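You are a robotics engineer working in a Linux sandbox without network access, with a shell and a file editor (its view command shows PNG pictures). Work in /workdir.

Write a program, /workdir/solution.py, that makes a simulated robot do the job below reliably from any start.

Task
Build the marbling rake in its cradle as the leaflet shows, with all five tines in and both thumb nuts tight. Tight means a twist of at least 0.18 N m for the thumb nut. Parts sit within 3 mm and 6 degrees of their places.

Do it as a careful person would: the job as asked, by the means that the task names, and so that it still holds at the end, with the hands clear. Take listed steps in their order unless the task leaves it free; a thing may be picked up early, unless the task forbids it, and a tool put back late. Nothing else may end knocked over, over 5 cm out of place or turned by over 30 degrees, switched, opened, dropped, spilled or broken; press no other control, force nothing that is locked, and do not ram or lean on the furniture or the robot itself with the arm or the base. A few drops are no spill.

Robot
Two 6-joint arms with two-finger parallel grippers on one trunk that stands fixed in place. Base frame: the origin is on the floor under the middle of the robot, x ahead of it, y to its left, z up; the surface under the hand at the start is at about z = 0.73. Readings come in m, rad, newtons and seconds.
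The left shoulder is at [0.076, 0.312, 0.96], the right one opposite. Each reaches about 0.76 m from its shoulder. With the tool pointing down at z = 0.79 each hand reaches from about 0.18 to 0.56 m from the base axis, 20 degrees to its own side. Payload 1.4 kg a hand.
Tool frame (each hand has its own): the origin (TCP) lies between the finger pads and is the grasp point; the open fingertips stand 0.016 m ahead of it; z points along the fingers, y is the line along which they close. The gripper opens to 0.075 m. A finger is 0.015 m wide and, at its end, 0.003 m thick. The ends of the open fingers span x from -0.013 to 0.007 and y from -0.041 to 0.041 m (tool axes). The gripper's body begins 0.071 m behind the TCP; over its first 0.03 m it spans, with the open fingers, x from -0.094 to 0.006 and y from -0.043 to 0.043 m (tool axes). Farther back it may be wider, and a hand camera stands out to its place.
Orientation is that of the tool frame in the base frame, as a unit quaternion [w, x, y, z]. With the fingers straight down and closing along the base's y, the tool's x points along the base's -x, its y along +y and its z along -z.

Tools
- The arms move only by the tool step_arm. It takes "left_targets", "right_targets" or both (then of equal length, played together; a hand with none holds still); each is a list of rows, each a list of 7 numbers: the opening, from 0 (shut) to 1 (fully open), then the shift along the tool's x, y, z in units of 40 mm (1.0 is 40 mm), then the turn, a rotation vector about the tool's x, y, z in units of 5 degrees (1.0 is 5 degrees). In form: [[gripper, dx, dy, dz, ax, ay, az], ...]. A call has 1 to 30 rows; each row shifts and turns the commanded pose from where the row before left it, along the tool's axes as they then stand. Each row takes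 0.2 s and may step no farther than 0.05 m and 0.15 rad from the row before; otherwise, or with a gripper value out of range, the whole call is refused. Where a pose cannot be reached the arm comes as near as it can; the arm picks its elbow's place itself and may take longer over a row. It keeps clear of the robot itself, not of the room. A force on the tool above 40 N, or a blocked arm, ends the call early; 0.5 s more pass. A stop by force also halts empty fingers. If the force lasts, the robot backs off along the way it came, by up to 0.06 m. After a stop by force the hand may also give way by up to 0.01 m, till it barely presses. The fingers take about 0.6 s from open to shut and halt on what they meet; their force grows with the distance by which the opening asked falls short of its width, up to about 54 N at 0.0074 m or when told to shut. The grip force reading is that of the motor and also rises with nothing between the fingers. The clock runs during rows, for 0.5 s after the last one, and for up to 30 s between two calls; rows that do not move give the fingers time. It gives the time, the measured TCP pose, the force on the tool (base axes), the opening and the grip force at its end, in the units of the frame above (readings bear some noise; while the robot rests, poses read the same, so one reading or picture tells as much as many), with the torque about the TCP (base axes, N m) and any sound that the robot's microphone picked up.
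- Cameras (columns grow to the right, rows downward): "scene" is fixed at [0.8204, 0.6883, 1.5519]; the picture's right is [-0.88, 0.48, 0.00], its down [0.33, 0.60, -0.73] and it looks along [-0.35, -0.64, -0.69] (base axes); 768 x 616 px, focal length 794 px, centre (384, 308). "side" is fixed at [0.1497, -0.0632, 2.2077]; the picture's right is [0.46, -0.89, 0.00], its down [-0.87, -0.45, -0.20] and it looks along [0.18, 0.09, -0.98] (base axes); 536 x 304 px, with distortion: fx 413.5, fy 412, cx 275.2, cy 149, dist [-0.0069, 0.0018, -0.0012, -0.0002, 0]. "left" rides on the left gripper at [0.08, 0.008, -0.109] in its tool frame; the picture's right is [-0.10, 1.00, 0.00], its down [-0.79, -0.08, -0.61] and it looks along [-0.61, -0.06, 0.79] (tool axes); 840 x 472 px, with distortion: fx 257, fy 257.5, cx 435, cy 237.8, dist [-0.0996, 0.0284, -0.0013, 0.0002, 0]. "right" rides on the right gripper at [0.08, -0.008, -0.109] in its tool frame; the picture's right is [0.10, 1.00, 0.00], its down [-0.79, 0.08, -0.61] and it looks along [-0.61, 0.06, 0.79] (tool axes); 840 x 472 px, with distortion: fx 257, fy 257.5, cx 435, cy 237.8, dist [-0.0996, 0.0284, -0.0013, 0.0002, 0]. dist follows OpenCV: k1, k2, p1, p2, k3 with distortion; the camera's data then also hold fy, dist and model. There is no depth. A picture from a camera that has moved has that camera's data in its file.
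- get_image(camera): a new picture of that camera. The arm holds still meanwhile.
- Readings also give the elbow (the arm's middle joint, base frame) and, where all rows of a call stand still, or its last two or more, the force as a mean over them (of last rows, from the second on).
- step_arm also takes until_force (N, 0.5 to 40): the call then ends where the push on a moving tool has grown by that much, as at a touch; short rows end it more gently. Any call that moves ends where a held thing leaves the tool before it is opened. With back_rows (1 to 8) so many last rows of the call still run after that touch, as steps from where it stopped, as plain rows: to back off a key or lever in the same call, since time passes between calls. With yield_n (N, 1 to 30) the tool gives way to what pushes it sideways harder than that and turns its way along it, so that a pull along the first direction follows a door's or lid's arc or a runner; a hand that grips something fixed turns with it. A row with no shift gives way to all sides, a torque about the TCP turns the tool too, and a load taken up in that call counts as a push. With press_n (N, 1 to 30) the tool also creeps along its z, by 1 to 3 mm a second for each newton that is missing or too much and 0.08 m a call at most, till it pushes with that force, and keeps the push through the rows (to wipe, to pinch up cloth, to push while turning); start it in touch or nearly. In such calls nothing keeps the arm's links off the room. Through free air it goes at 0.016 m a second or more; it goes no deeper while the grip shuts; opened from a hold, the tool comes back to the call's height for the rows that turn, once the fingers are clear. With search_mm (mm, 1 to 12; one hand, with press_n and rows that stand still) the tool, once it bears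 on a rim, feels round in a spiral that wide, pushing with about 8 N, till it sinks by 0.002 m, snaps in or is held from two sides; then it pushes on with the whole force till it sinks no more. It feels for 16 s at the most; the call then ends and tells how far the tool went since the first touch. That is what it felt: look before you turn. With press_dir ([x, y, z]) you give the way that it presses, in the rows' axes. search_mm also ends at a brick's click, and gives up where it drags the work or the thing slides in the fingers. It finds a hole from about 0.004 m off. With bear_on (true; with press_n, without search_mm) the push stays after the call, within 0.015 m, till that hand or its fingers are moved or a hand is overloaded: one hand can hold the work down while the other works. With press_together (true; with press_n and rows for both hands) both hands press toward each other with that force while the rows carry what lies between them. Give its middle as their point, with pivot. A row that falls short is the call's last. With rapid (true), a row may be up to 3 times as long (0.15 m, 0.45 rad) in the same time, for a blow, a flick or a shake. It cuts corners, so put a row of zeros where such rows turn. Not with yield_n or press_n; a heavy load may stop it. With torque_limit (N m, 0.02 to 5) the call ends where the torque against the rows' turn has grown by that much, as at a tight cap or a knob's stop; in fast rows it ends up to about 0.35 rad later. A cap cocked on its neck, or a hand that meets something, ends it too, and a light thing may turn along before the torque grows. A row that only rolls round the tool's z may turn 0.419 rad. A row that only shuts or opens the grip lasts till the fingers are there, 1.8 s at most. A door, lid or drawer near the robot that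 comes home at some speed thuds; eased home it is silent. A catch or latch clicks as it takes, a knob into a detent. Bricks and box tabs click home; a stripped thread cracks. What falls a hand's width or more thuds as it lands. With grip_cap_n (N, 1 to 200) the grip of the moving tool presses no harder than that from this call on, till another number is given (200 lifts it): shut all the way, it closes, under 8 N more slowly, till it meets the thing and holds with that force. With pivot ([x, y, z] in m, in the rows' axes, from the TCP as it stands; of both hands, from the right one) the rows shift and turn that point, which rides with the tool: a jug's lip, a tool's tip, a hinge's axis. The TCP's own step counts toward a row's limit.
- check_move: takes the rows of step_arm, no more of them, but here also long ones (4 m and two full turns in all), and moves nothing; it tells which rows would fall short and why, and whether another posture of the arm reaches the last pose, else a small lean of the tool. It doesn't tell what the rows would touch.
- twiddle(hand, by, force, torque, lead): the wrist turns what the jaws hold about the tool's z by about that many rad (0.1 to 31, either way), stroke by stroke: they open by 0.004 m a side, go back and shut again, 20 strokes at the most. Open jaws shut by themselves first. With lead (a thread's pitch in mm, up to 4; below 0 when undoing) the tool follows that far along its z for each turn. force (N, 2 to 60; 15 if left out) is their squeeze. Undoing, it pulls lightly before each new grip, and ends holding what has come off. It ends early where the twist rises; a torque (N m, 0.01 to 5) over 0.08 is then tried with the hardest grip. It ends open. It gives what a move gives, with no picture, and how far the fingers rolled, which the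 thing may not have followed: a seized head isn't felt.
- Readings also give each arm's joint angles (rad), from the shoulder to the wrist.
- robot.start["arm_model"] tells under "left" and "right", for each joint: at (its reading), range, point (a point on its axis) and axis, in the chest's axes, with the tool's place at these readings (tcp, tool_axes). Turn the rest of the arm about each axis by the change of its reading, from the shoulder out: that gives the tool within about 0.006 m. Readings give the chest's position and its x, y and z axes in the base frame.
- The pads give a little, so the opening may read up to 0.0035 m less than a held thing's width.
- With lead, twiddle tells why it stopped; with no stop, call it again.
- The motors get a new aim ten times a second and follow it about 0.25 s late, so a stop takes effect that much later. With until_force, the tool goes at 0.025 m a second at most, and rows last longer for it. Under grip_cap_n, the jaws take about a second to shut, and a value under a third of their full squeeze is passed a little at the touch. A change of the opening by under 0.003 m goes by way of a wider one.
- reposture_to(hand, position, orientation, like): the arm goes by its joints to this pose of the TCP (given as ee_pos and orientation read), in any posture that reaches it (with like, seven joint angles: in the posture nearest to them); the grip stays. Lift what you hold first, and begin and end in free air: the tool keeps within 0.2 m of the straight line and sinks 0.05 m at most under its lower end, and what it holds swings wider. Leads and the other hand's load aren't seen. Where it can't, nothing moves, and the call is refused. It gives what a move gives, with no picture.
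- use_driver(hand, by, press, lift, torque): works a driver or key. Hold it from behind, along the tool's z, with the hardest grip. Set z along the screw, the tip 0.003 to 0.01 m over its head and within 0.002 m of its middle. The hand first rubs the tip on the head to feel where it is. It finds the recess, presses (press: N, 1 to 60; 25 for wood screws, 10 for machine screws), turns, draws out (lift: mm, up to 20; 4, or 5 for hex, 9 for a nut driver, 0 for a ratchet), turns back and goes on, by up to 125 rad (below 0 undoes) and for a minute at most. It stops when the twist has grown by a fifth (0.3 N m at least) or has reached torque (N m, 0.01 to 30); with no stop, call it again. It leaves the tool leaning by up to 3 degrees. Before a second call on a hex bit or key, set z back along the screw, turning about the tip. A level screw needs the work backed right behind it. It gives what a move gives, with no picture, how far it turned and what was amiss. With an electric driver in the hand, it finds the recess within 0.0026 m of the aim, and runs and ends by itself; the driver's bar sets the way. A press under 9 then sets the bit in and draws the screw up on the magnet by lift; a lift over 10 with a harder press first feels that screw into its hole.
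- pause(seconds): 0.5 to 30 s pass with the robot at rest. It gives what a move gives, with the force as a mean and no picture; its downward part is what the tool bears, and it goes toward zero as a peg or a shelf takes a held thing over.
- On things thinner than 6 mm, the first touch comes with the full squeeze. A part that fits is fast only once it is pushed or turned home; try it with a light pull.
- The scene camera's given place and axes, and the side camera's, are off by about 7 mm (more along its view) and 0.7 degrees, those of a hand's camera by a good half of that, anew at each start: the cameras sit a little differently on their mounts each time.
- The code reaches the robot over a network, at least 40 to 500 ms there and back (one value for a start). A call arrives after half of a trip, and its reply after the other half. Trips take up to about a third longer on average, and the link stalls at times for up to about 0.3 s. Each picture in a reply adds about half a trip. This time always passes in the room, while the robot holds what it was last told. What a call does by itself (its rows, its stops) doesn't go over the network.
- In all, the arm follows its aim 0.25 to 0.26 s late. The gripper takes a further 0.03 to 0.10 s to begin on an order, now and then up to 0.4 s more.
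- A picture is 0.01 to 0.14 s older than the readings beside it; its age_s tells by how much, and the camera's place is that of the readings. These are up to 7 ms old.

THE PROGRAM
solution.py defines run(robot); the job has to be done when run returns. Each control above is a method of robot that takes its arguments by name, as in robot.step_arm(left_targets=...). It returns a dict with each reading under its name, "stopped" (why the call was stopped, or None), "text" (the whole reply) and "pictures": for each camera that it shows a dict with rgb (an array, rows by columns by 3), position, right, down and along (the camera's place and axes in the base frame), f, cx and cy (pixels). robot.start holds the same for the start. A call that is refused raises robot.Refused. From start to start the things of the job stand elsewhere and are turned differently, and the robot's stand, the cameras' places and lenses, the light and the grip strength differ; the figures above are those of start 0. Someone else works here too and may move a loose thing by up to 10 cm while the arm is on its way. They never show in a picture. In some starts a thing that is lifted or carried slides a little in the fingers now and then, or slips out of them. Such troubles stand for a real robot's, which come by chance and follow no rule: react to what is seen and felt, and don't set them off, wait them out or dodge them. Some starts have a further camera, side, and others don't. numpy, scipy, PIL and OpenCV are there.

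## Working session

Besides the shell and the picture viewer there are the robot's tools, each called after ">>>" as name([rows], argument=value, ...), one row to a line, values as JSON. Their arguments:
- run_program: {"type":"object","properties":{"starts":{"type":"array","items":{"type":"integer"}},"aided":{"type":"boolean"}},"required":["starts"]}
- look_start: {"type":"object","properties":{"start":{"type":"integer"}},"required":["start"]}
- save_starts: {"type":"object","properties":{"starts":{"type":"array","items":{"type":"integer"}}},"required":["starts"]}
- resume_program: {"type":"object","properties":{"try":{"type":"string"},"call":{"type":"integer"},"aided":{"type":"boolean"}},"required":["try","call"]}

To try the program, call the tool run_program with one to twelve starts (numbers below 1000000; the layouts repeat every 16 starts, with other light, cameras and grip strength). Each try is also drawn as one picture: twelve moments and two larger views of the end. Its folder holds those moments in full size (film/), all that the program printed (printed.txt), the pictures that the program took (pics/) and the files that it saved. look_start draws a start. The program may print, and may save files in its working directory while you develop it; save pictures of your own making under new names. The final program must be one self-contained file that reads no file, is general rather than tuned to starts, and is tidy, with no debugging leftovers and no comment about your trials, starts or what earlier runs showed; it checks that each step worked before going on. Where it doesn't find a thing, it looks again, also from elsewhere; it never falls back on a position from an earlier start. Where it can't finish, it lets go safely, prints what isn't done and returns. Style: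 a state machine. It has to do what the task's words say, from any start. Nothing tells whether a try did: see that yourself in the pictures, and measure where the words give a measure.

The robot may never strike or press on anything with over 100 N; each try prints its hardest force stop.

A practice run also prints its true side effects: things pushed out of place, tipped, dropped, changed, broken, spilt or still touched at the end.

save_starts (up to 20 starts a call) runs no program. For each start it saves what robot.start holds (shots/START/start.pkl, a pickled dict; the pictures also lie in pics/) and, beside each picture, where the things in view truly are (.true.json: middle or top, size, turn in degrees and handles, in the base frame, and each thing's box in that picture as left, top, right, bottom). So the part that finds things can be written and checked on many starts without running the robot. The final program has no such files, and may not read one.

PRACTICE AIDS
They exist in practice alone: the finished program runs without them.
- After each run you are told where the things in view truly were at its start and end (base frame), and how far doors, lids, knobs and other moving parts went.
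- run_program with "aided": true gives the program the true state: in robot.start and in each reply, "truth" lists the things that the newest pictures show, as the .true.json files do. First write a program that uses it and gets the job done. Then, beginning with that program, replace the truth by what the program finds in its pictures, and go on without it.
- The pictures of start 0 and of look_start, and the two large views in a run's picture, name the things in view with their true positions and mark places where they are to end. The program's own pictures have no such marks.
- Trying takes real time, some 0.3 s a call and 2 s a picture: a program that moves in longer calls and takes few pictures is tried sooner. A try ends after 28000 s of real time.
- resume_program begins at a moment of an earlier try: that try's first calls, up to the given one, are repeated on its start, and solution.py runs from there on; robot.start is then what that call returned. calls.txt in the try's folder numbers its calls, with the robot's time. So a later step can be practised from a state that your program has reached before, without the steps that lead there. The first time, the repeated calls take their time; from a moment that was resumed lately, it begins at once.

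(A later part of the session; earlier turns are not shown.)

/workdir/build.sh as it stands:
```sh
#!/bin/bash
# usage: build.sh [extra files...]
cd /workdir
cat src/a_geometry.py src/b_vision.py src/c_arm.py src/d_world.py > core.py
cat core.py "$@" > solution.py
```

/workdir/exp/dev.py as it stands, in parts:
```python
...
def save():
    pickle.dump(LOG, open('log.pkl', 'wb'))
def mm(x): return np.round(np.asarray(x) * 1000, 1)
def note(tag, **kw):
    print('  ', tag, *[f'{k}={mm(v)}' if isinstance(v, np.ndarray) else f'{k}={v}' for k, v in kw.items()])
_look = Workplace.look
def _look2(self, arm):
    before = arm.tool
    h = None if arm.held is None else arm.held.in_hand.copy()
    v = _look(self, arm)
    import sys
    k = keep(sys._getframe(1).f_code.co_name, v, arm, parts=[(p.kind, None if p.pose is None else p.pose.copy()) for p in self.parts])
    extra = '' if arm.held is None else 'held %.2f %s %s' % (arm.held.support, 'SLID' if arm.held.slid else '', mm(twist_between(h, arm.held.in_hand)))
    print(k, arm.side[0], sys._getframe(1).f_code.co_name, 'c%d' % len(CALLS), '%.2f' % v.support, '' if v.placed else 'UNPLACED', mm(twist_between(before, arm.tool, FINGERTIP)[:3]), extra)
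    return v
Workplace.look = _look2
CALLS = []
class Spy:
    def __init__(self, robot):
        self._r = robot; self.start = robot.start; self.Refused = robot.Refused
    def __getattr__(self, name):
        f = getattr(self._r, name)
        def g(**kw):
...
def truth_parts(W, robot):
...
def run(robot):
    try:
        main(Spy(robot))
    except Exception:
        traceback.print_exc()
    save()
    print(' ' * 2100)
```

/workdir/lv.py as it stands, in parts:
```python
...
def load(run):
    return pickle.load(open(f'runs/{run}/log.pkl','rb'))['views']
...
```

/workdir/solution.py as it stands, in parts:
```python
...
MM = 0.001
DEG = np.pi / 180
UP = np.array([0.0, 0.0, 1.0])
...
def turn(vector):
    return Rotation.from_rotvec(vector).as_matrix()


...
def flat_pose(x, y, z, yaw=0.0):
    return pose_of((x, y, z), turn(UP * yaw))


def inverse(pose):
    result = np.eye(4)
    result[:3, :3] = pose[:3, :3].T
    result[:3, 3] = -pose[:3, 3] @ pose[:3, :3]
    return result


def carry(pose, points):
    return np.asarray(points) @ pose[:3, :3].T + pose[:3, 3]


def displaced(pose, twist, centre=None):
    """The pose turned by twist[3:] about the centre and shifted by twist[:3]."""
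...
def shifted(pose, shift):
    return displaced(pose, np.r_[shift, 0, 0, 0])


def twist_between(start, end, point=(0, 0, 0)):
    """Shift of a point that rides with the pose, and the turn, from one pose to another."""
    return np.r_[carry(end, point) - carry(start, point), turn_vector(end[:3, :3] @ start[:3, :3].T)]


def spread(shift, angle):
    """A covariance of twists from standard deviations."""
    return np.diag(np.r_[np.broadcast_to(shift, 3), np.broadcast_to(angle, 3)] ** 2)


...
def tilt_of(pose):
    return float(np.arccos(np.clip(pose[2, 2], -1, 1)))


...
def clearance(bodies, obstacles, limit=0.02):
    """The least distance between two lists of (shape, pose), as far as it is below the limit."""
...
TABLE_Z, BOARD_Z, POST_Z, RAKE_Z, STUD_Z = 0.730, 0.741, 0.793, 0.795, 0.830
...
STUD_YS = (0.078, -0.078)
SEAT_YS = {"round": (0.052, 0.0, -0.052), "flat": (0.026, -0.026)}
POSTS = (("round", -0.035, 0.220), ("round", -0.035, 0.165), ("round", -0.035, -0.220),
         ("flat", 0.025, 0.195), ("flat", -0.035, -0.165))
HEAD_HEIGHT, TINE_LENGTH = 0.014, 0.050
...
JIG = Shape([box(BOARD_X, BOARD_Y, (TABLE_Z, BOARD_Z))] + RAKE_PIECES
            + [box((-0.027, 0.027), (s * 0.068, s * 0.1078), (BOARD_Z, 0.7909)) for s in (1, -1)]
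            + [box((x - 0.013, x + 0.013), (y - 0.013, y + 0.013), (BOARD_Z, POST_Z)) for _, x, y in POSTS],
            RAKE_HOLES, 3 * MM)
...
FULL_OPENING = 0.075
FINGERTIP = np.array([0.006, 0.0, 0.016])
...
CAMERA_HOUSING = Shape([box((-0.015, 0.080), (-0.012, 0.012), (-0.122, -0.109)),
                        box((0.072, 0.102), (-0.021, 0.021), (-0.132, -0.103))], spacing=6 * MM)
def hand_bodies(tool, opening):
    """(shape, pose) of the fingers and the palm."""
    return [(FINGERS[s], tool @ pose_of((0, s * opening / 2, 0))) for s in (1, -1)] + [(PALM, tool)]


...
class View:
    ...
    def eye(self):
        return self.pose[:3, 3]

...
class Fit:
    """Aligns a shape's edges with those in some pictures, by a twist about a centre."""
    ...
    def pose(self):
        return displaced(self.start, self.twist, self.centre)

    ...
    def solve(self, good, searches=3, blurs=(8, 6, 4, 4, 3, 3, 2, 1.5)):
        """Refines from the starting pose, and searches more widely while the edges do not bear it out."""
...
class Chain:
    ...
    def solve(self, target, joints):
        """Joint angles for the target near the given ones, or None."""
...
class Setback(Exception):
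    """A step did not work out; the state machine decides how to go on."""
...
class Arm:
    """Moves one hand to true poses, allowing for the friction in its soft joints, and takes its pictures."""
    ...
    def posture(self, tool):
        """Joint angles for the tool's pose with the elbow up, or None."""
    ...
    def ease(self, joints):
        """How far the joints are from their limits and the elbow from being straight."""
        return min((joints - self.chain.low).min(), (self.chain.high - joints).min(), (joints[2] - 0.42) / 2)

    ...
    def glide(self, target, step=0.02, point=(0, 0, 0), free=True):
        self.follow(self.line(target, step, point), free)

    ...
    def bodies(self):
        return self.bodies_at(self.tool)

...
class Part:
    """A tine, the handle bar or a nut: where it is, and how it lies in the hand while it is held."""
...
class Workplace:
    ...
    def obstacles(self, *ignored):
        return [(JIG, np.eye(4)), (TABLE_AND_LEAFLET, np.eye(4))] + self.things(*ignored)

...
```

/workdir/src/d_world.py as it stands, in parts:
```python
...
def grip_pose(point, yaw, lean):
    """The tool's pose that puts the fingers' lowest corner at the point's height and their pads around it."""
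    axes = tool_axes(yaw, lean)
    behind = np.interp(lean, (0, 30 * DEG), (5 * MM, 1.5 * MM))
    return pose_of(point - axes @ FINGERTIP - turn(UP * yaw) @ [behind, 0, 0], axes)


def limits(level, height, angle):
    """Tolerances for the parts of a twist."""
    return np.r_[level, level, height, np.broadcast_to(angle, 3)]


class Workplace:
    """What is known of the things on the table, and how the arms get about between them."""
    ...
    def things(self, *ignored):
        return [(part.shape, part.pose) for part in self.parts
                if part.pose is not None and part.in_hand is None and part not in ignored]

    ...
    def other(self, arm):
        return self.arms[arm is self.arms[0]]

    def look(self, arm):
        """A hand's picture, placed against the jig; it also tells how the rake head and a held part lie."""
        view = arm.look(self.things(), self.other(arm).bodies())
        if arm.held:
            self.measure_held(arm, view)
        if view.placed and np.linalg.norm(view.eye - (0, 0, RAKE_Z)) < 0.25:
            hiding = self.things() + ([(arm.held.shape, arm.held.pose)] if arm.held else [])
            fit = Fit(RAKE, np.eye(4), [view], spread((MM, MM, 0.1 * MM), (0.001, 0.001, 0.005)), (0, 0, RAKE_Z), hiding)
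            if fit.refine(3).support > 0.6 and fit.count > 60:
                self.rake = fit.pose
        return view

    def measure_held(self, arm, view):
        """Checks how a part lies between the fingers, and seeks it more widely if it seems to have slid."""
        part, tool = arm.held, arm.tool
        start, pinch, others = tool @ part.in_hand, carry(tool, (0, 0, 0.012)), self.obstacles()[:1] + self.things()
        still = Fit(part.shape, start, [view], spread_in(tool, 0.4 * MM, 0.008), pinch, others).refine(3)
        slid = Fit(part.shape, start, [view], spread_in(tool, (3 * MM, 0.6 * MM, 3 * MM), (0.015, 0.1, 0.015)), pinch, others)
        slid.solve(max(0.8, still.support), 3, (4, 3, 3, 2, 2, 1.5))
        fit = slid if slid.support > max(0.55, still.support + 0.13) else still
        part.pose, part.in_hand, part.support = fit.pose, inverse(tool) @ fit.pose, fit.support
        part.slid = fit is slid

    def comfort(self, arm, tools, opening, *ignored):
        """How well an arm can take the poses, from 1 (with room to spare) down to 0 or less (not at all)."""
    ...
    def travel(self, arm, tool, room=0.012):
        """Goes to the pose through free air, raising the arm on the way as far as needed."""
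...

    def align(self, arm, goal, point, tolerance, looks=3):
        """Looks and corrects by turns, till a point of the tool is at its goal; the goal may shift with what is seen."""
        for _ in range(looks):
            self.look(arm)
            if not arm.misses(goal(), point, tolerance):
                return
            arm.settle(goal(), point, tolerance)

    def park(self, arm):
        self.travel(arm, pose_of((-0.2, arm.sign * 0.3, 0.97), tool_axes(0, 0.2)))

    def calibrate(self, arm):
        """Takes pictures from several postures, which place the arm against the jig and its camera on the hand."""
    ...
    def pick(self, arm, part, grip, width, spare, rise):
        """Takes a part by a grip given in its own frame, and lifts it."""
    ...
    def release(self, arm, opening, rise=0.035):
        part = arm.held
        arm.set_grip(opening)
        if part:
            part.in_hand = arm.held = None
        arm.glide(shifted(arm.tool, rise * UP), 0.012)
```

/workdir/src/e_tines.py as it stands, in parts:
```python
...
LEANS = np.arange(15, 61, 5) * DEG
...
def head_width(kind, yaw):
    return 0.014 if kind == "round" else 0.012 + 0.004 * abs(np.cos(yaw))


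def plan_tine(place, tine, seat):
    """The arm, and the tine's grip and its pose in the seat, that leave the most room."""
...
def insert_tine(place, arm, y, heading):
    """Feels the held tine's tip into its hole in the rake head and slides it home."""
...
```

>>> run_program(starts=[0,4,5,9,10,1], aided=true)

```text
start 0: the program ran to its end; ended at 258 s after 160 calls; force stops 0; side effects: none; picture: runs/009_start0/film.png
truly, at the start (base frame, m): round tine middle [0.52, 0.22, 0.775], turned -90.0 degrees; round tine middle [0.52, 0.165, 0.775], turned -90.0 degrees; round tine middle [0.52, -0.22, 0.775], turned -90.0 degrees; flat tine middle [0.58, 0.195, 0.775], turned -90.0 degrees; flat tine middle [0.52, -0.165, 0.775], turned -90.0 degrees; handle bar middle [0.708, 0.154, 0.765], turned 96.0 degrees; thumb nut middle [0.47, 0.301, 0.738], turned 100.0 degrees; thumb nut middle [0.51, -0.082, 0.749], turned -36.0 degrees; orange poured coaster middle [0.575, -0.54, 0.734], turned -93.0 degrees; purple poured coaster middle [0.565, 0.545, 0.734], turned -86.0 degrees
truly, at the end (base frame, m): round tine middle [0.556, 0.053, 0.777], turned -122.0 degrees; round tine middle [0.556, 0.0, 0.777], turned -75.0 degrees; round tine middle [0.556, -0.051, 0.777], turned -57.0 degrees; flat tine middle [0.555, 0.026, 0.777], turned -90.0 degrees; flat tine middle [0.556, -0.025, 0.777], turned -90.0 degrees; handle bar middle [0.708, 0.154, 0.765], turned 96.0 degrees; thumb nut middle [0.47, 0.301, 0.738], turned 100.0 degrees; thumb nut middle [0.51, -0.082, 0.749], turned -36.0 degrees; purple poured coaster middle [0.565, 0.545, 0.734], turned -86.0 degrees; orange poured coaster middle [0.575, -0.54, 0.734],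 turned -93.0 degrees; rake head middle [0.556, 0.0, 0.804], turned -90.0 degrees; rake parts board middle [0.59, 0.0, 0.761], turned -90.0 degrees
  0.5]
   before tip=[-0.1 -0.2  3.7]
61 r insert_tine c152 0.90  [-0.  -0.4 -0.1] held 0.98  [-0.1  0.   0.  -0.6 -0.8  0.1]
   landed tip=[ 0.9  0.8 -3. ]
62 r insert_tine c154 0.88  [-0.1  0.1  0.1] held 0.98  [ 0.   0.   0.  -0.7  0.9  0.3]
   deeper tip=[  0.5   0.3 -13. ]
63 r insert_tine c156 0.81  [-0.3  0.2  0.2] held 0.98  [-0.1  0.   0.  -0.5  0.1  0.4]
   home tip=[  0.6   0.6 -48.2]

start 4: the program ran to its end; ended at 210 s after 157 calls; force stops 0; side effects: none; picture: runs/009_start4/film.png
truly, at the start (base frame, m): round tine middle [0.47, 0.27, 0.775], turned -90.0 degrees; round tine middle [0.47, 0.215, 0.775], turned -90.0 degrees; round tine middle [0.47, -0.17, 0.775], turned -90.0 degrees; flat tine middle [0.53, 0.245, 0.775], turned -90.0 degrees; flat tine middle [0.47, -0.115, 0.775], turned -90.0 degrees; handle bar middle [0.597, -0.215, 0.765], turned -84.0 degrees; thumb nut middle [0.468, 0.35, 0.738], turned -46.0 degrees; thumb nut middle [0.445, 0.173, 0.749], turned 41.0 degrees; orange poured coaster middle [0.525, -0.49, 0.734], turned -93.0 degrees; purple poured coaster middle [0.515, 0.595, 0.734], turned -86.0 degrees
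truly, at the end (base frame, m): round tine middle [0.504, 0.101, 0.777], turned 0.0 degrees; round tine middle [0.504, 0.05, 0.777], turned -90.0 degrees; round tine middle [0.505, -0.002, 0.777], turned -15.0 degrees; flat tine middle [0.504, 0.075, 0.777], turned -90.0 degrees; flat tine middle [0.505, 0.024, 0.777], turned -90.0 degrees; handle bar middle [0.597, -0.215, 0.765], turned -84.0 degrees; thumb nut middle [0.468, 0.35, 0.738], turned -46.0 degrees; thumb nut middle [0.445, 0.173, 0.749], turned 41.0 degrees; purple poured coaster middle [0.515, 0.595, 0.734], turned -86.0 degrees; orange poured coaster middle [0.525, -0.49, 0.734], turned -93.0 degrees; rake head middle [0.505, 0.049, 0.804], turned -90.0 degrees; rake parts board middle [0.54, 0.05, 0.761], turned -90.0 degrees
2]
   before tip=[-0.3 -0.5  4.9]
61 r insert_tine c149 0.87  [-0.   0.1 -0.1] held 0.98  [ 0.   0.   0.1 -0.1 -0.2  0.1]
   landed tip=[-0.5 -0.4 -6.4]
62 r insert_tine c151 0.87  [-0.1  0.  -0.1] held 0.98  [-0.1  0.   0.  -0.7 -0.6  0.7]
   deeper tip=[  0.3   0.2 -15.5]
63 r insert_tine c153 0.84  [-0.3 -0.   0.2] held 0.96 SLID [-1.6  0.1  1.9  3.7 45.1 -1.4]
   home tip=[  0.3   0.4 -50. ]

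start 5: the program ran to its end; ended at 246 s after 171 calls; force stops 0; side effects: none; picture: runs/009_start5/film.png
truly, at the start (base frame, m): round tine middle [0.47, 0.07, 0.775], turned -90.0 degrees; round tine middle [0.47, 0.015, 0.775], turned -90.0 degrees; round tine middle [0.47, -0.37, 0.775], turned -90.0 degrees; flat tine middle [0.53, 0.045, 0.775], turned -90.0 degrees; flat tine middle [0.47, -0.315, 0.775], turned -90.0 degrees; handle bar middle [0.604, -0.38, 0.765], turned 99.0 degrees; thumb nut middle [0.526, -0.018, 0.749], turned 50.0 degrees; thumb nut middle [0.442, -0.102, 0.749], turned 135.0 degrees; rake head middle [0.505, -0.15, 0.804], turned -90.0 degrees; purple poured coaster middle [0.515, 0.395, 0.734], turned -86.0 degrees; rake parts board middle [0.54, -0.15, 0.761], turned -90.0 degrees
truly, at the end (base frame, m): round tine middle [0.505, -0.098, 0.777], turned -90.0 degrees; round tine middle [0.504, -0.151, 0.777], turned -90.0 degrees; round tine middle [0.504, -0.203, 0.777], turned -82.0 degrees; flat tine middle [0.505, -0.124, 0.777], turned -90.0 degrees; flat tine middle [0.505, -0.177, 0.777], turned -90.0 degrees; handle bar middle [0.604, -0.38, 0.765], turned 99.0 degrees; thumb nut middle [0.526, -0.018, 0.749], turned 50.0 degrees; thumb nut middle [0.442, -0.102, 0.749], turned 135.0 degrees; purple poured coaster middle [0.515, 0.395, 0.734], turned -86.0 degrees; orange poured coaster middle [0.525, -0.69, 0.734], turned -93.0 degrees; rake head middle [0.504, -0.151, 0.804], turned -90.0 degrees; rake parts board middle [0.54, -0.15, 0.761], turned -90.0 degrees
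0.6 -0. ]
   before tip=[-0.5 -0.2  3.8]
67 r insert_tine c163 0.87  [-0.1  0.1  0.4] held 0.93  [-0.   0.   0.   0.3 -0.6 -0.4]
   landed tip=[-0.8 -0.3 -6.1]
68 r insert_tine c165 0.88  [0.2 0.1 0.1] held 0.92  [-0.  -0.   0.  -1.2 -0.3  0.6]
   deeper tip=[ -0.4   0.4 -15.5]
69 r insert_tine c167 0.82  [-0.5  0.5 -0.4] held 0.89  [ 0.1 -0.   0.1  1.4 -1.5 -0.9]
   home tip=[ -0.1  -0.2 -49.7]

start 9: the program ran to its end; ended at 231 s after 172 calls; force stops 0; side effects: none; picture: runs/009_start9/film.png
truly, at the start (base frame, m): round tine middle [0.52, 0.22, 0.775], turned -90.0 degrees; round tine middle [0.52, 0.165, 0.775], turned -90.0 degrees; round tine middle [0.52, -0.22, 0.775], turned -90.0 degrees; flat tine middle [0.58, 0.195, 0.775], turned -90.0 degrees; flat tine middle [0.52, -0.165, 0.775], turned -90.0 degrees; handle bar middle [0.663, -0.057, 0.765], turned -107.0 degrees; thumb nut middle [0.441, 0.051, 0.738], turned 68.0 degrees; thumb nut middle [0.474, -0.055, 0.749], turned -130.0 degrees; rake head middle [0.555, 0.0, 0.804], turned -90.0 degrees; purple poured coaster middle [0.565, 0.545, 0.734], turned -86.0 degrees; rake parts board middle [0.59, 0.0, 0.761], turned -90.0 degrees
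truly, at the end (base frame, m): round tine middle [0.555, 0.051, 0.777], turned -120.0 degrees; round tine middle [0.555, -0.001, 0.777], turned -60.0 degrees; round tine middle [0.555, -0.053, 0.777], turned -60.0 degrees; flat tine middle [0.554, 0.025, 0.777], turned -90.0 degrees; flat tine middle [0.554, -0.027, 0.777], turned -90.0 degrees; handle bar middle [0.663, -0.057, 0.765], turned -107.0 degrees; thumb nut middle [0.441, 0.051, 0.738], turned 68.0 degrees; thumb nut middle [0.474, -0.055, 0.749], turned -130.0 degrees; purple poured coaster middle [0.565, 0.545, 0.734], turned -86.0 degrees; orange poured coaster middle [0.575, -0.54, 0.734], turned -93.0 degrees; rake head middle [0.554, -0.001, 0.804], turned -90.0 degrees; rake parts board middle [0.59, 0.0, 0.761], turned -90.0 degrees
2.  -0.5]
   before tip=[-0.6 -0.1  4.8]
64 r insert_tine c164 0.87  [0.1 0.2 0.7] held 0.92  [-0.  -0.  -0.1 -0.6  0.1 -0.1]
   landed tip=[-0.  -0.2 -6.2]
65 r insert_tine c166 0.87  [-0.  -0.1 -0.2] held 0.96  [ 0.1 -0.   0.  -1.   0.6  0.2]
   deeper tip=[  0.1  -0.1 -16.1]
66 r insert_tine c168 0.85  [-0.2  0.4  0.5] held 0.87  [ 0.  -0.   0.  -0.7 -0.9  0.3]
   home tip=[  0.3   0.1 -49.9]

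start 10: the program ran to its end; ended at 214 s after 156 calls; force stops 0; side effects: none; picture: runs/009_start10/film.png
truly, at the start (base frame, m): round tine middle [0.47, 0.12, 0.775], turned -90.0 degrees; round tine middle [0.47, 0.065, 0.775], turned -90.0 degrees; round tine middle [0.47, -0.32, 0.775], turned -90.0 degrees; flat tine middle [0.53, 0.095, 0.775], turned -90.0 degrees; flat tine middle [0.47, -0.265, 0.775], turned -90.0 degrees; handle bar middle [0.372, -0.018, 0.761], turned -49.0 degrees; thumb nut middle [0.588, 0.16, 0.749], turned -109.0 degrees; thumb nut middle [0.615, -0.246, 0.749], turned 60.0 degrees; rake head middle [0.505, -0.1, 0.804], turned -90.0 degrees; purple poured coaster middle [0.515, 0.445, 0.734], turned -86.0 degrees; rake parts board middle [0.54, -0.1, 0.761], turned -90.0 degrees
truly, at the end (base frame, m): round tine middle [0.505, -0.048, 0.777], turned -90.0 degrees; round tine middle [0.504, -0.1, 0.777], turned -135.0 degrees; round tine middle [0.504, -0.152, 0.777], turned -90.0 degrees; flat tine middle [0.505, -0.074, 0.777], turned -90.0 degrees; flat tine middle [0.505, -0.126, 0.777], turned -90.0 degrees; handle bar middle [0.372, -0.018, 0.761], turned -49.0 degrees; thumb nut middle [0.588, 0.16, 0.749], turned -110.0 degrees; thumb nut middle [0.615, -0.246, 0.749], turned 60.0 degrees; purple poured coaster middle [0.515, 0.445, 0.734], turned -86.0 degrees; orange poured coaster middle [0.525, -0.64, 0.734], turned -93.0 degrees; rake head middle [0.504, -0.1, 0.804], turned -90.0 degrees; rake parts board middle [0.54, -0.1, 0.761], turned -90.0 degrees
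 -0.8]
   before tip=[ 0.1 -0.4  4.5]
61 r insert_tine c148 0.87  [-0.1  0.5  0.4] held 0.97  [-0.1 -0.   0.  -0.6 -0.6  0.9]
   landed tip=[-0.5  0.3 -5.8]
62 r insert_tine c150 0.80  [ 0.  -0.1  0.2] held 0.98  [-0.1  0.   0.   0.1  0.5 -0.2]
   deeper tip=[ -0.4   0.2 -16.6]
63 r insert_tine c152 0.82  [-0.   0.1  0.2] held 0.87  [ 0.3 -0.   0.2  1.5 -0.4 -1.3]
   home tip=[  0.1   0.4 -49.8]

start 1: the program ran to its end; ended at 239 s after 163 calls; force stops 0; side effects: none; picture: runs/009_start1/film.png
truly, at the start (base frame, m): round tine middle [0.47, 0.22, 0.775], turned -90.0 degrees; round tine middle [0.47, 0.165, 0.775], turned -90.0 degrees; round tine middle [0.47, -0.22, 0.775], turned -90.0 degrees; flat tine middle [0.53, 0.195, 0.775], turned -90.0 degrees; flat tine middle [0.47, -0.165, 0.775], turned -90.0 degrees; handle bar middle [0.582, 0.034, 0.765], turned 75.0 degrees; thumb nut middle [0.405, 0.202, 0.743], turned 62.0 degrees; thumb nut middle [0.653, -0.055, 0.749], turned -38.0 degrees; purple poured coaster middle [0.515, 0.545, 0.734], turned -86.0 degrees; orange poured coaster middle [0.525, -0.54, 0.734], turned -93.0 degrees
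truly, at the end (base frame, m): round tine middle [0.505, 0.051, 0.777], turned 0.0 degrees; round tine middle [0.505, 0.0, 0.777], turned -90.0 degrees; round tine middle [0.504, -0.052, 0.777], turned -15.0 degrees; flat tine middle [0.505, 0.025, 0.777], turned -89.0 degrees; flat tine middle [0.504, -0.027, 0.777], turned -90.0 degrees; handle bar middle [0.582, 0.034, 0.765], turned 75.0 degrees; thumb nut middle [0.405, 0.202, 0.743], turned 61.0 degrees; thumb nut middle [0.653, -0.055, 0.749], turned -38.0 degrees; purple poured coaster middle [0.515, 0.545, 0.734], turned -86.0 degrees; orange poured coaster middle [0.525, -0.54, 0.734], turned -93.0 degrees; rake head middle [0.505, 0.0, 0.804], turned -90.0 degrees; rake parts board middle [0.54, 0.0, 0.761], turned -90.0 degrees
 1.3  1.7 -0.3]
   before tip=[-0.9  0.2  4.6]
61 r insert_tine c155 0.87  [0.3 0.3 1.3] held 0.95  [-0.1  0.   0.  -0.6  0.5  0.1]
   landed tip=[ 0.  -0.6 -6.7]
62 r insert_tine c157 0.85  [-0.1  0.1 -0.5] held 0.92  [-0.1  0.   0.  -0.5  0.6  0.2]
   deeper tip=[  0.5   0.1 -15.3]
63 r insert_tine c159 0.83  [-0.2  0.1  0.3] held 0.93  [0.  0.2 0.  1.6 2.1 0. ]
   home tip=[ -0.2  -0.4 -49.8]
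```

```bash
cd /workdir; for s in 0 1 4 5 9 10; do echo "== $s: $(grep -c landed runs/009_start$s/printed.txt) landings;" $(grep landed runs/009_start$s/printed.txt | sed 's/landed tip=//' | tr -s ' '); grep -E "SLID|UNPL|STOP|SOUND" runs/009_start$s/printed.txt; done; grep -h "held" runs/009_start*/printed.txt | sed 's/.*held //' | cut -d' ' -f1 | sort -n | head -20 | tr '\n' ' '
```

```text
== 0: 5 landings; [-0.4 -0.4 -6.4] [-0.1 0.3 -5.8] [-0.7 0.7 -5.2] [ 0.8 -0.6 -5. ] [ 0.9 0.8 -3. ]
52 l insert_tine c127 0.82  [ 0.3  0.7 -0. ] held 1.00 SLID [-1.5  0.1  1.7  3.2 33.8 -1.7]
== 1: 5 landings; [ 0.5 -0.5 -4.5] [-0. 0.2 -9. ] [ 0.8 2. -7.3] [-0.5 -0.2 -4.7] [ 0. -0.6 -6.7]
41 r insert_tine c102 0.95  [-0.   0.2  0.6] held 0.94 SLID [ -0.4   0.1   0.2   3.2 -29.8  -1.3]
== 4: 5 landings; [ 0.6 -0.4 -4.3] [ 0.2 -0.3 -6.9] [-0.3 0. -9.4] [ 0.2 -0.7 -7. ] [-0.5 -0.4 -6.4]
63 r insert_tine c153 0.84  [-0.3 -0.   0.2] held 0.96 SLID [-1.6  0.1  1.9  3.7 45.1 -1.4]
== 5: 6 landings; [ 0.3 0.1 -5.8] [ 0.2 0.2 -6.2] [-0.4 0.2 -6. ] [4.3 2.7 0.3] [-0.6 0.6 -5.7] [-0.8 -0.3 -6.1]
== 9: 5 landings; [ 0.8 -0.7 -4.8] [ 0.7 0. -6.8] [-0.1 -0.7 -5.7] [ 0.1 -0.6 -6.8] [-0. -0.2 -6.2]
55 l insert_tine c141 0.76  [ 0.  -0.2  0.1] held 1.00 SLID [-1.2 -0.   1.8 -0.9 26.8  0.2]
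== 10: 5 landings; [ 3.3 3.5 -6.9] [-0. 0.3 -6. ] [ 0.3 0.2 -5.7] [-0.3 0.1 -5.4] [-0.5 0.3 -5.8]
18 r insert_tine c41 0.88  [0.2 0.2 0.1] held 0.96 SLID [ -1.1   0.1   1.4  -2.7 -53.2   1.8]
0.62 0.67 0.69 0.70 0.72 0.72 0.72 0.73 0.75 0.76 0.76 0.77 0.77 0.77 0.80 0.81 0.82 0.82 0.82 0.82 
```

```bash
cd /workdir && python3 - <<'E'
s=open('src/d_world.py').read()
s=s.replace('''    def look(self, arm):
        """A hand's picture, placed against the jig; it also tells how the rake head and a held part lie."""
        view = arm.look(self.things(), self.other(arm).bodies())
        if arm.held:
            self.measure_held(arm, view)
''','''    def look(self, arm, watched=None):
        """A hand's picture, placed against the jig; it also tells how the rake head and a held or watched part lie."""
        view = arm.look(self.things(), self.other(arm).bodies())
        if arm.held:
            self.measure_held(arm, view)
        if watched:
            self.measure(watched, [view])
''')
s=s.replace('''    def measure_held(self''','''    def measure(self, part, views):
        """Corrects a lying part's pose by pictures."""
        prior = spread(0.3 * MM, 0.003) if part.kind in SEAT_YS else spread((2.5 * MM, 2.5 * MM, 0.7 * MM), (0.008, 0.008, 0.03))
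        fit = Fit(part.shape, part.pose, views, prior, None, [(JIG, np.eye(4))] + self.things(part))
        part.support = fit.solve(0.7, 2, (4, 3, 2, 1.5)).support
        if part.support > 0.5:
            part.pose = fit.pose

    def measure_held(self''')
s=s.replace('''        slid.solve(max(0.8, still.support), 3, (4, 3, 3, 2, 2, 1.5))
        fit = slid if slid.support > max(0.55, still.support + 0.13) else still
''','''        fit = still
        if still.support < 0.7 and slid.solve(0.8, 3, (4, 3, 3, 2, 2, 1.5)).support > max(0.55, still.support + 0.2):
            fit = slid
''')
s=s.replace('''tolerance, looks=3):''','''tolerance, looks=3, watched=None):''')
s=s.replace('''            self.look(arm)
            if not arm.misses''','''            self.look(arm, watched)
            if not arm.misses''')
s=s.replace('''        self.look(arm)
        arm.glide(shifted(part.pose @ grip, 2 * MM * UP), 0.012)
        self.align(arm, lambda: part.pose @ grip, FINGERTIP, limits(1.2 * MM, 1.2 * MM, 0.025), 2)
''','''        self.align(arm, lambda: shifted(part.pose @ grip, 0.035 * UP), FINGERTIP, limits(2.5 * MM, 6 * MM, 0.04), 2, part)
        arm.glide(shifted(part.pose @ grip, 1 * MM * UP), 0.012)
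        self.align(arm, lambda: part.pose @ grip, FINGERTIP, limits(1.2 * MM, 1.2 * MM, 0.025), 2, part)
''')
s=s.replace('''        self.look(arm)
        arm.held, part.in_hand''','''        self.look(arm, part)
        arm.held, part.in_hand''')
open('src/d_world.py','w').write(s)
s=open('exp/dev.py').read()
s=s.replace("def _look2(self, arm):","def _look2(self, arm, watched=None):").replace("v = _look(self, arm)","wp = None if watched is None else watched.pose.copy()\n    v = _look(self, arm, watched)")
s=s.replace("    print(k, arm.side[0]","    if watched is not None: extra += 'watched %.2f %s' % (watched.support, mm(twist_between(wp, watched.pose)) if watched.pose is not None else None)\n    print(k, arm.side[0]")
s=s.replace("""    try:
        main(Spy(robot))
    except Exception:
        traceback.print_exc()
    save()
    print(' ' * 2100)""","""    import sys
    out = sys.stdout
    sys.stdout = open('dev.txt', 'w')
    err = ''
    try:
        main(Spy(robot))
    except Exception:
        err = traceback.format_exc()
        print(err)
    sys.stdout.close(); sys.stdout = out
    save()
    print(err[-300:])""")
open('exp/dev.py','w').write(s)
E
cat > src/f_handle.py <<'E'
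# ---------------------------------------------------------------- the handle bar

BAR_Z = RAKE_Z + HEAD_HEIGHT


def handle_grips():
    """(grip in the bar's frame, width, lean) for its block's ends and sides."""
    for lean, quarter in itertools.product(LEANS, range(4)):
        yield grip_pose(np.array([0, 0, 0.027]), quarter * np.pi / 2, lean), (0.064, 0.014)[quarter % 2], lean


def plan_handle(place, handle):
    plans = []
    for arm, (grip, width, lean) in itertools.product(place.arms, handle_grips()):
        tool = handle.pose @ grip
        take = place.comfort(arm, [tool, shifted(tool, 0.04 * UP)], min(width + 0.02, FULL_OPENING), handle)
        if take > 0:
            for spin in (0, np.pi):
                tool = flat_pose(0, 0, BAR_Z, spin) @ grip
                put = place.comfort(arm, [tool, shifted(tool, 0.04 * UP)], min(width + 0.02, FULL_OPENING), handle)
                plans.append((min(take, put) - 0.4 * abs(lean - 30 * DEG), arm, grip, width, spin))
    return max(plans, key=lambda plan: plan[0])


def fit_handle(place, arm, spin):
    handle = arm.held

    def goal(height):
        return place.rake @ flat_pose(0, 0, STUD_Z + height, spin) @ inverse(handle.in_hand)

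    def holes():
        ends = carry(inverse(place.rake) @ handle.pose, [(0, y * np.cos(spin), 0) for y in STUD_YS])
        return ends - [(0, y, STUD_Z) for y in STUD_YS]

    place.travel(arm, goal(0.016))
    place.look(arm)
    point = handle.in_hand[:3, 3]
    for attempt in range(6):
        arm.glide(goal(4.5 * MM), 0.006, point)
        place.align(arm, lambda: goal(3 * MM), point, limits(0.6 * MM, 1.5 * MM, (0.01, 0.025, 0.005)), 4)
        note('before', holes=holes().ravel())
        arm.glide(goal(-7 * MM), 0.003, point, free=False)
        place.look(arm)
        note('landed', holes=holes().ravel())
        if holes()[:, 2].min() < -1.5 * MM:
            arm.glide(goal(-0.013), 0.004, point, free=False)
            place.look(arm)
            note('deeper', holes=holes().ravel())
            if holes()[:, 2].max() < -5 * MM:
                break
        arm.glide(shifted(arm.tool, (0.008 - holes()[:, 2].min()) * UP), 0.006, free=False)
        place.look(arm)
    else:
        raise Setback("the handle bar does not go over the studs")
    arm.glide(goal(BAR_Z - STUD_Z - 3 * MM), 0.005, point, free=False)
    place.look(arm)
    note('home', holes=holes().ravel())
    place.release(arm, arm.opening + 0.02)
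    place.look(arm, handle)
    note('left', holes=holes().ravel())

E
cat > exp/e10.py <<'E'

def tines(W):
    for kind in ('round', 'flat'):
        ts = sorted([p for p in W.parts if p.kind == kind], key=lambda p: -p.pose[1, 3])
        for tine, y in zip(ts, SEAT_YS[kind]):
            score, arm, lean, take, put = plan_tine(W, tine, flat_pose(0, y, RAKE_Z))
            print('PLAN', kind, y, round(score, 2), arm.side, round(lean / DEG), round(take / DEG), round(put / DEG))
            o = W.other(arm)
            if o.tool[0, 3] > -0.15: W.park(o)
            W.pick(arm, tine, inverse(tine.pose) @ grip_pose(tine.pose[:3, 3] + 3 * MM * UP, take, lean), head_width(kind, take), 0.016, 0.064)
            insert_tine(W, arm, y, put)
def handle(W):
    h = [p for p in W.parts if p.kind == 'handle'][0]
    score, arm, grip, width, spin = plan_handle(W, h)
    print('PLAN handle', score, arm.side, width, tilt_of(grip) / DEG, spin)
    o = W.other(arm)
    if o.tool[0, 3] > -0.15: W.park(o)
    W.pick(arm, h, grip, width, 0.02, 0.03)
    print('width', arm.opening)
    fit_handle(W, arm, spin)
def checkpoint(W, name):
    r = W.robot
    W.robot = None
    for a in W.arms: a.robot = None; a.reply = {k: v for k, v in a.reply.items() if k != 'pictures'}
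    d = dict(arms=[{k: v for k, v in a.__dict__.items() if k not in ('chain', 'calibration', 'held')} for a in W.arms],
             chains=[a.chain.__dict__ for a in W.arms], cals=[{k: v for k, v in a.calibration.__dict__.items() if k != 'chain'} for a in W.arms],
             parts=[(p.kind, p.pose) for p in W.parts], rake=W.rake, calls=len(CALLS))
    pickle.dump(d, open(name + '.pkl', 'wb'))
    print('CHECKPOINT', name, len(CALLS))
    W.robot = r
    for a in W.arms: a.robot = r
def main(robot):
    W = Workplace(robot)
    truth_parts(W, robot)
    for arm in W.arms: W.calibrate(arm)
    tines(W)
    checkpoint(W, 'tines')
    handle(W)
    for arm in W.arms: W.park(arm)
    checkpoint(W, 'handle')
E
./build.sh src/e_tines.py src/f_handle.py exp/dev.py exp/e10.py
cat > t3.py <<'E'
from solution import *
import pickle,time,json
for i in range(16):
    s=pickle.load(open(f'shots/{i}/start.pkl','rb'))
    s['truth']=json.load(open(f'shots/{i}/pics/000_scene.true.json'))['things']
    R=type('R',(),{'start':s})
    W=Workplace(R)
    truth_parts(W,R)
    for kind in ('round','flat'):
        ts = sorted([p for p in W.parts if p.kind == kind], key=lambda p: -p.pose[1, 3])
        for tine, y in zip(ts, SEAT_YS[kind]): tine.pose=flat_pose(0,y,RAKE_Z)
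    h = [p for p in W.parts if p.kind == 'handle'][0]
    try:
        score, arm, grip, width, spin = plan_handle(W, h)
        print(i,round(score,2), arm.side, width, round(180-tilt_of(grip) / DEG), spin)
    except ValueError: print(i,'no pick')
E
python3 t3.py
```

```text
0 0.18 left 0.064 45 0
1 0.97 left 0.064 35 0
2 0.73 right 0.064 35 3.141592653589793
3 0.81 left 0.014 55 3.141592653589793
4 0.93 right 0.064 40 3.141592653589793
5 1.0 right 0.064 30 0
6 -0.03 right 0.014 45 3.141592653589793
7 -0.05 left 0.014 50 3.141592653589793
8 1.0 left 0.064 30 3.141592653589793
9 no pick
10 1.0 right 0.014 30 0
11 0.42 left 0.014 55 3.141592653589793
12 0.93 right 0.064 40 3.141592653589793
13 1.0 right 0.064 30 0
14 0.82 right 0.064 35 0
15 no pick
```

```bash
cd /workdir && cat > feas.py <<'E'
from solution import *
import pickle,time,json,sys
def world(i,tines_in=True):
    s=pickle.load(open(f'shots/{i}/start.pkl','rb'))
    s['truth']=json.load(open(f'shots/{i}/pics/000_scene.true.json'))['things']
    R=type('R',(),{'start':s})
    W=Workplace.__new__(Workplace);W.robot=R;W.rake=np.eye(4)
    W.parts=[Part(kind, flat_pose(x, y, POST_Z)) for kind, x, y in POSTS]
    posts=[t for t in s['truth'] if t['name']=='round tine']
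    ox=posts[0]['centre'][0]+.035;oy=max(t['centre'][1] for t in posts)-.22
    W.arms=[Arm(R,side,flat_pose(ox,oy,0)) for side in('left','right')]
    truth_parts(W,R)
    if tines_in:
      for kind in ('round','flat'):
        ts = sorted([p for p in W.parts if p.kind == kind], key=lambda p: -p.pose[1, 3])
        for tine, y in zip(ts, SEAT_YS[kind]): tine.pose=flat_pose(0,y,RAKE_Z)
    return W
def detail(W,arm,tool,opening,part):
    q=arm.posture(shifted(tool,0.02*UP))
    if q is None: return None
    b=hand_bodies(tool,opening);o=W.obstacles(part)
    return arm.ease(q),clearance(b[:2],o)*1e3,clearance(b[2:]+[(CAMERA_HOUSING,tool)],o)*1e3
E
python3 - <<'E'
from feas import *
for tin in (True,False):
  for i in (0,9,15,11,7,6,3):
    W=world(i,tin);h=[p for p in W.parts if p.kind=='handle'][0]
    res=[]
    for arm in W.arms:
        for quarter in range(4):
            for mis in (-15,0,15):
              for side in (-12,0,12):
                best=None
                for lean in np.arange(20,66,2.5):
                    g=grip_pose(np.array([0,0,.033]),quarter*np.pi/2+mis*DEG,lean*DEG)
                    g=displaced(g,np.r_[0,0,0,turn(UP*(quarter*np.pi/2+mis*DEG))@[side*DEG,0,0]],(0,0,.04))
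                    d=detail(W,arm,h.pose@g,.075 if quarter%2==0 else .034,h)
                    if d:
                        sc=min(d[0]/.25,d[2]/16)
                        if best is None or sc>best[0]: best=(round(sc,2),arm.side[0],quarter,mis,side,float(lean),*np.round(d,2))
                if best: res.append(best)
    res.sort(reverse=True)
    f=lambda r:' '.join(str(x) for x in r)
    print(tin,i,'plain',[f(r) for r in res if r[3]==0 and r[4]==0][:2],'any',[f(r) for r in res[:2]])
E
```

```text
True 0 plain ['0.38 l 0 0 0 47.5 0.18 20.0 6.13'] any ['0.58 l 0 0 -12 42.5 0.15 20.0 10.51', '0.43 l 3 15 12 62.5 0.13 20.0 6.9']
True 9 plain ['0.32 r 3 0 0 60.0 0.08 20.0 9.36', '0.15 r 2 0 0 47.5 0.04 20.0 4.1'] any ['1.0 r 3 0 -12 55.0 0.25 15.27 16.26', '0.98 r 3 -15 -12 47.5 0.29 15.36 15.68']
True 15 plain ['0.17 r 3 0 0 62.5 0.09 20.0 2.8', '-0.4 l 2 0 0 45.0 0.01 20.0 -6.37'] any ['0.43 r 3 0 -12 57.5 0.18 20.0 6.95', '0.17 r 3 0 0 62.5 0.09 20.0 2.8']
True 11 plain ['0.85 l 1 0 0 55.0 0.21 13.14 16.25', '0.26 l 2 0 0 40.0 0.14 15.47 4.16'] any ['1.25 l 1 0 12 47.5 0.33 14.92 20.0', '1.01 l 1 15 0 50.0 0.34 20.0 16.19']
True 7 plain ['0.39 l 1 0 0 52.5 0.13 20.0 6.24', '0.23 r 2 0 0 30.0 0.09 20.0 3.72'] any ['0.81 r 2 -15 0 32.5 0.2 20.0 13.68', '0.74 r 2 -15 -12 32.5 0.19 20.0 13.63']
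True 6 plain ['1.25 r 3 0 0 37.5 0.34 19.62 20.0', '-0.23 l 3 0 0 65.0 -0.01 -1.61 -3.71'] any ['1.25 r 3 0 12 32.5 0.32 20.0 20.0', '1.25 r 3 0 0 37.5 0.34 19.62 20.0']
True 3 plain ['1.25 l 1 0 0 20.0 0.35 17.22 20.0', '0.77 l 2 0 0 32.5 0.19 17.41 14.22'] any ['1.25 l 2 15 -12 20.0 0.38 14.32 20.0', '1.25 l 2 0 -12 20.0 0.42 20.0 20.0']
False 0 plain ['0.38 l 0 0 0 45.0 0.09 20.0 7.28'] any ['0.43 l 3 15 12 62.5 0.13 20.0 6.9', '0.42 l 0 0 -12 42.5 0.15 20.0 6.78']
False 9 plain ['0.32 r 3 0 0 60.0 0.08 20.0 9.36', '0.15 r 2 0 0 47.5 0.04 20.0 4.1'] any ['1.0 r 3 0 -12 55.0 0.25 15.27 16.26', '0.98 r 3 -15 -12 47.5 0.29 15.36 15.68']
False 15 plain ['0.17 r 3 0 0 62.5 0.09 20.0 2.8', '-0.4 l 2 0 0 45.0 0.01 20.0 -6.37'] any ['0.43 r 3 0 -12 57.5 0.18 20.0 6.95', '0.17 r 3 0 0 62.5 0.09 20.0 2.8']
False 11 plain ['0.77 l 1 0 0 55.0 0.21 9.84 12.33', '0.26 l 2 0 0 40.0 0.14 13.36 4.16'] any ['1.1 l 1 0 12 42.5 0.27 14.23 17.75', '1.01 l 1 15 0 50.0 0.34 16.28 16.19']
False 7 plain ['0.39 l 1 0 0 52.5 0.13 20.0 6.24', '0.23 r 2 0 0 30.0 0.09 20.0 3.72'] any ['1.02 r 2 -15 -12 35.0 0.26 20.0 16.28', '0.98 r 2 -15 0 35.0 0.27 20.0 15.64']
False 6 plain ['1.19 r 3 0 0 37.5 0.34 19.62 19.1', '-0.23 l 3 0 0 65.0 -0.01 -1.61 -3.71'] any ['1.25 r 3 -15 12 32.5 0.33 20.0 20.0', '1.25 r 3 -15 0 40.0 0.31 20.0 20.0']
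False 3 plain ['1.25 l 1 0 0 20.0 0.35 17.22 20.0', '0.71 l 2 0 0 27.5 0.18 16.48 13.54'] any ['1.25 l 2 15 -12 20.0 0.38 14.32 20.0', '1.25 l 2 0 -12 20.0 0.42 20.0 20.0']
```

```bash
cd /workdir && python3 - <<'E'
from feas import *
for i in range(16):
    W=world(i,True)
    for n in [p for p in W.parts if p.kind=='nut']:
        res=[]
        for arm in W.arms:
            best=None
            for yaw in range(-135,136,15):
                for lean in np.arange(0,66,5):
                    g=grip_pose(n.pose[:3,3]+.007*UP,yaw*DEG,lean*DEG)
                    d=detail(W,arm,g,.045,n)
                    if d:
                        sc=min(d[0]/.25,d[2]/16,d[1]/4,1)-0.001*abs(lean-30)
                        if best is None or sc>best[0]: best=(round(sc,2),arm.side[0],yaw,float(lean),*np.round(d,2))
            if best: res.append(' '.join(str(x) for x in best))
        print(i,mm(n.pose[:2,3]),res)
E
```

```text
0 [-85. 301.] ['1.0 l -90 25.0 0.4 7.0 20.0', '-1.07 r 60 60.0 0.06 0.48 -16.64']
0 [-45. -82.] ['1.0 l -15 35.0 0.31 4.52 20.0', '1.0 r -15 35.0 0.58 4.52 20.0']
1 [-100.  202.] ['-0.25 l 0 30.0 0.72 -1.0 20.0', '-0.27 r 0 45.0 0.05 -1.0 15.26']
1 [148. -55.] ['-0.17 l -45 50.0 0.06 5.47 -2.44', '0.98 r 45 45.0 0.25 5.64 20.0']
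2 [-67. -69.] ['1.0 l -60 30.0 0.37 5.07 20.0', '1.0 r -60 30.0 0.44 5.07 20.0']
2 [32. 37.] ['-1.84 l -30 20.0 0.05 -7.32 11.84', '-1.84 r 60 65.0 0.73 -7.24 -18.71']
3 [52. 74.] ['0.21 l -15 25.0 0.05 1.2 6.84', '-2.1 r 75 60.0 0.21 -8.26 -15.13']
3 [-76.  21.] ['1.0 l -105 25.0 0.34 7.0 17.15', '1.0 r -30 30.0 0.27 5.56 20.0']
4 [-37. 300.] ['1.0 l -90 25.0 0.27 7.0 20.0']
4 [-60. 123.] ['1.0 l 15 30.0 0.81 4.32 20.0', '0.99 r 30 40.0 0.33 7.0 20.0']
5 [ 21. 132.] ['0.52 l -75 30.0 0.27 2.08 19.1', '0.85 r 60 20.0 0.22 3.43 20.0']
5 [-63.  48.] ['1.0 l -60 35.0 0.49 4.33 20.0', '1.0 r -60 35.0 0.36 4.33 20.0']
6 [-84. 187.] ['1.0 l -45 35.0 0.82 4.26 20.0', '0.98 r 60 45.0 0.32 4.43 20.0']
6 [-101.   -8.] ['1.0 l 0 35.0 0.6 4.17 20.0', '1.0 r 0 35.0 0.63 4.17 20.0']
7 [101. 268.] ['1.0 l -60 35.0 0.32 5.03 20.0', '-0.38 r 60 60.0 0.04 4.66 -5.64']
7 [-103.   77.] ['0.25 l 0 30.0 0.62 1.0 20.0', '0.25 r 0 30.0 0.72 1.0 20.0']
8 [-117.   50.] ['1.0 l -30 25.0 0.75 6.08 20.0', '1.0 r 0 35.0 0.38 4.04 20.0']
8 [-122. -209.] ['1.0 l -75 35.0 0.31 4.8 19.47', '1.0 r -75 25.0 0.29 4.55 20.0']
9 [-114.   51.] ['1.0 l -30 35.0 0.79 4.32 20.0', '1.0 r -30 35.0 0.31 4.32 20.0']
9 [-81. -55.] ['1.0 l -90 30.0 0.32 7.0 20.0', '1.0 r -60 25.0 0.33 7.0 20.0']
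10 [ 83. 260.] ['1.0 l -75 35.0 0.28 7.0 20.0', '-0.57 r 60 60.0 0.21 -2.17 -6.66']
10 [ 110. -146.] ['1.0 r 0 25.0 0.3 7.0 17.13']
11 [ 157. -139.] ['0.59 r 30 50.0 0.21 7.0 9.83']
11 [-44. -63.] ['1.0 l -15 30.0 0.27 4.88 20.0', '1.0 r -15 30.0 0.49 4.88 20.0']
12 [ 62. 137.] ['0.92 l 15 30.0 0.23 7.0 19.34', '-0.71 r 45 55.0 0.11 0.38 -10.91']
12 [   0. -298.] ['1.0 r 75 35.0 0.39 4.26 20.0']
13 [ 57. 152.] ['1.0 l -75 25.0 0.25 7.0 20.0', '0.09 r 45 40.0 0.18 1.19 1.61']
13 [  22. -238.] ['1.0 r -45 25.0 0.57 7.0 20.0']
14 [-23. 301.] ['1.0 l -90 25.0 0.53 7.0 20.0', '-0.57 r 30 55.0 0.12 -2.18 -3.38']
14 [-129.  -45.] ['1.0 l -105 25.0 0.42 7.0 20.0', '1.0 r -60 25.0 0.33 7.0 20.0']
15 [-131.    2.] ['1.0 l -120 25.0 0.44 7.0 16.12', '1.0 r -45 25.0 0.41 7.0 20.0']
15 [-30.   6.] ['1.0 l 0 35.0 0.45 4.27 20.0', '1.0 r 0 35.0 0.42 4.27 20.0']
```

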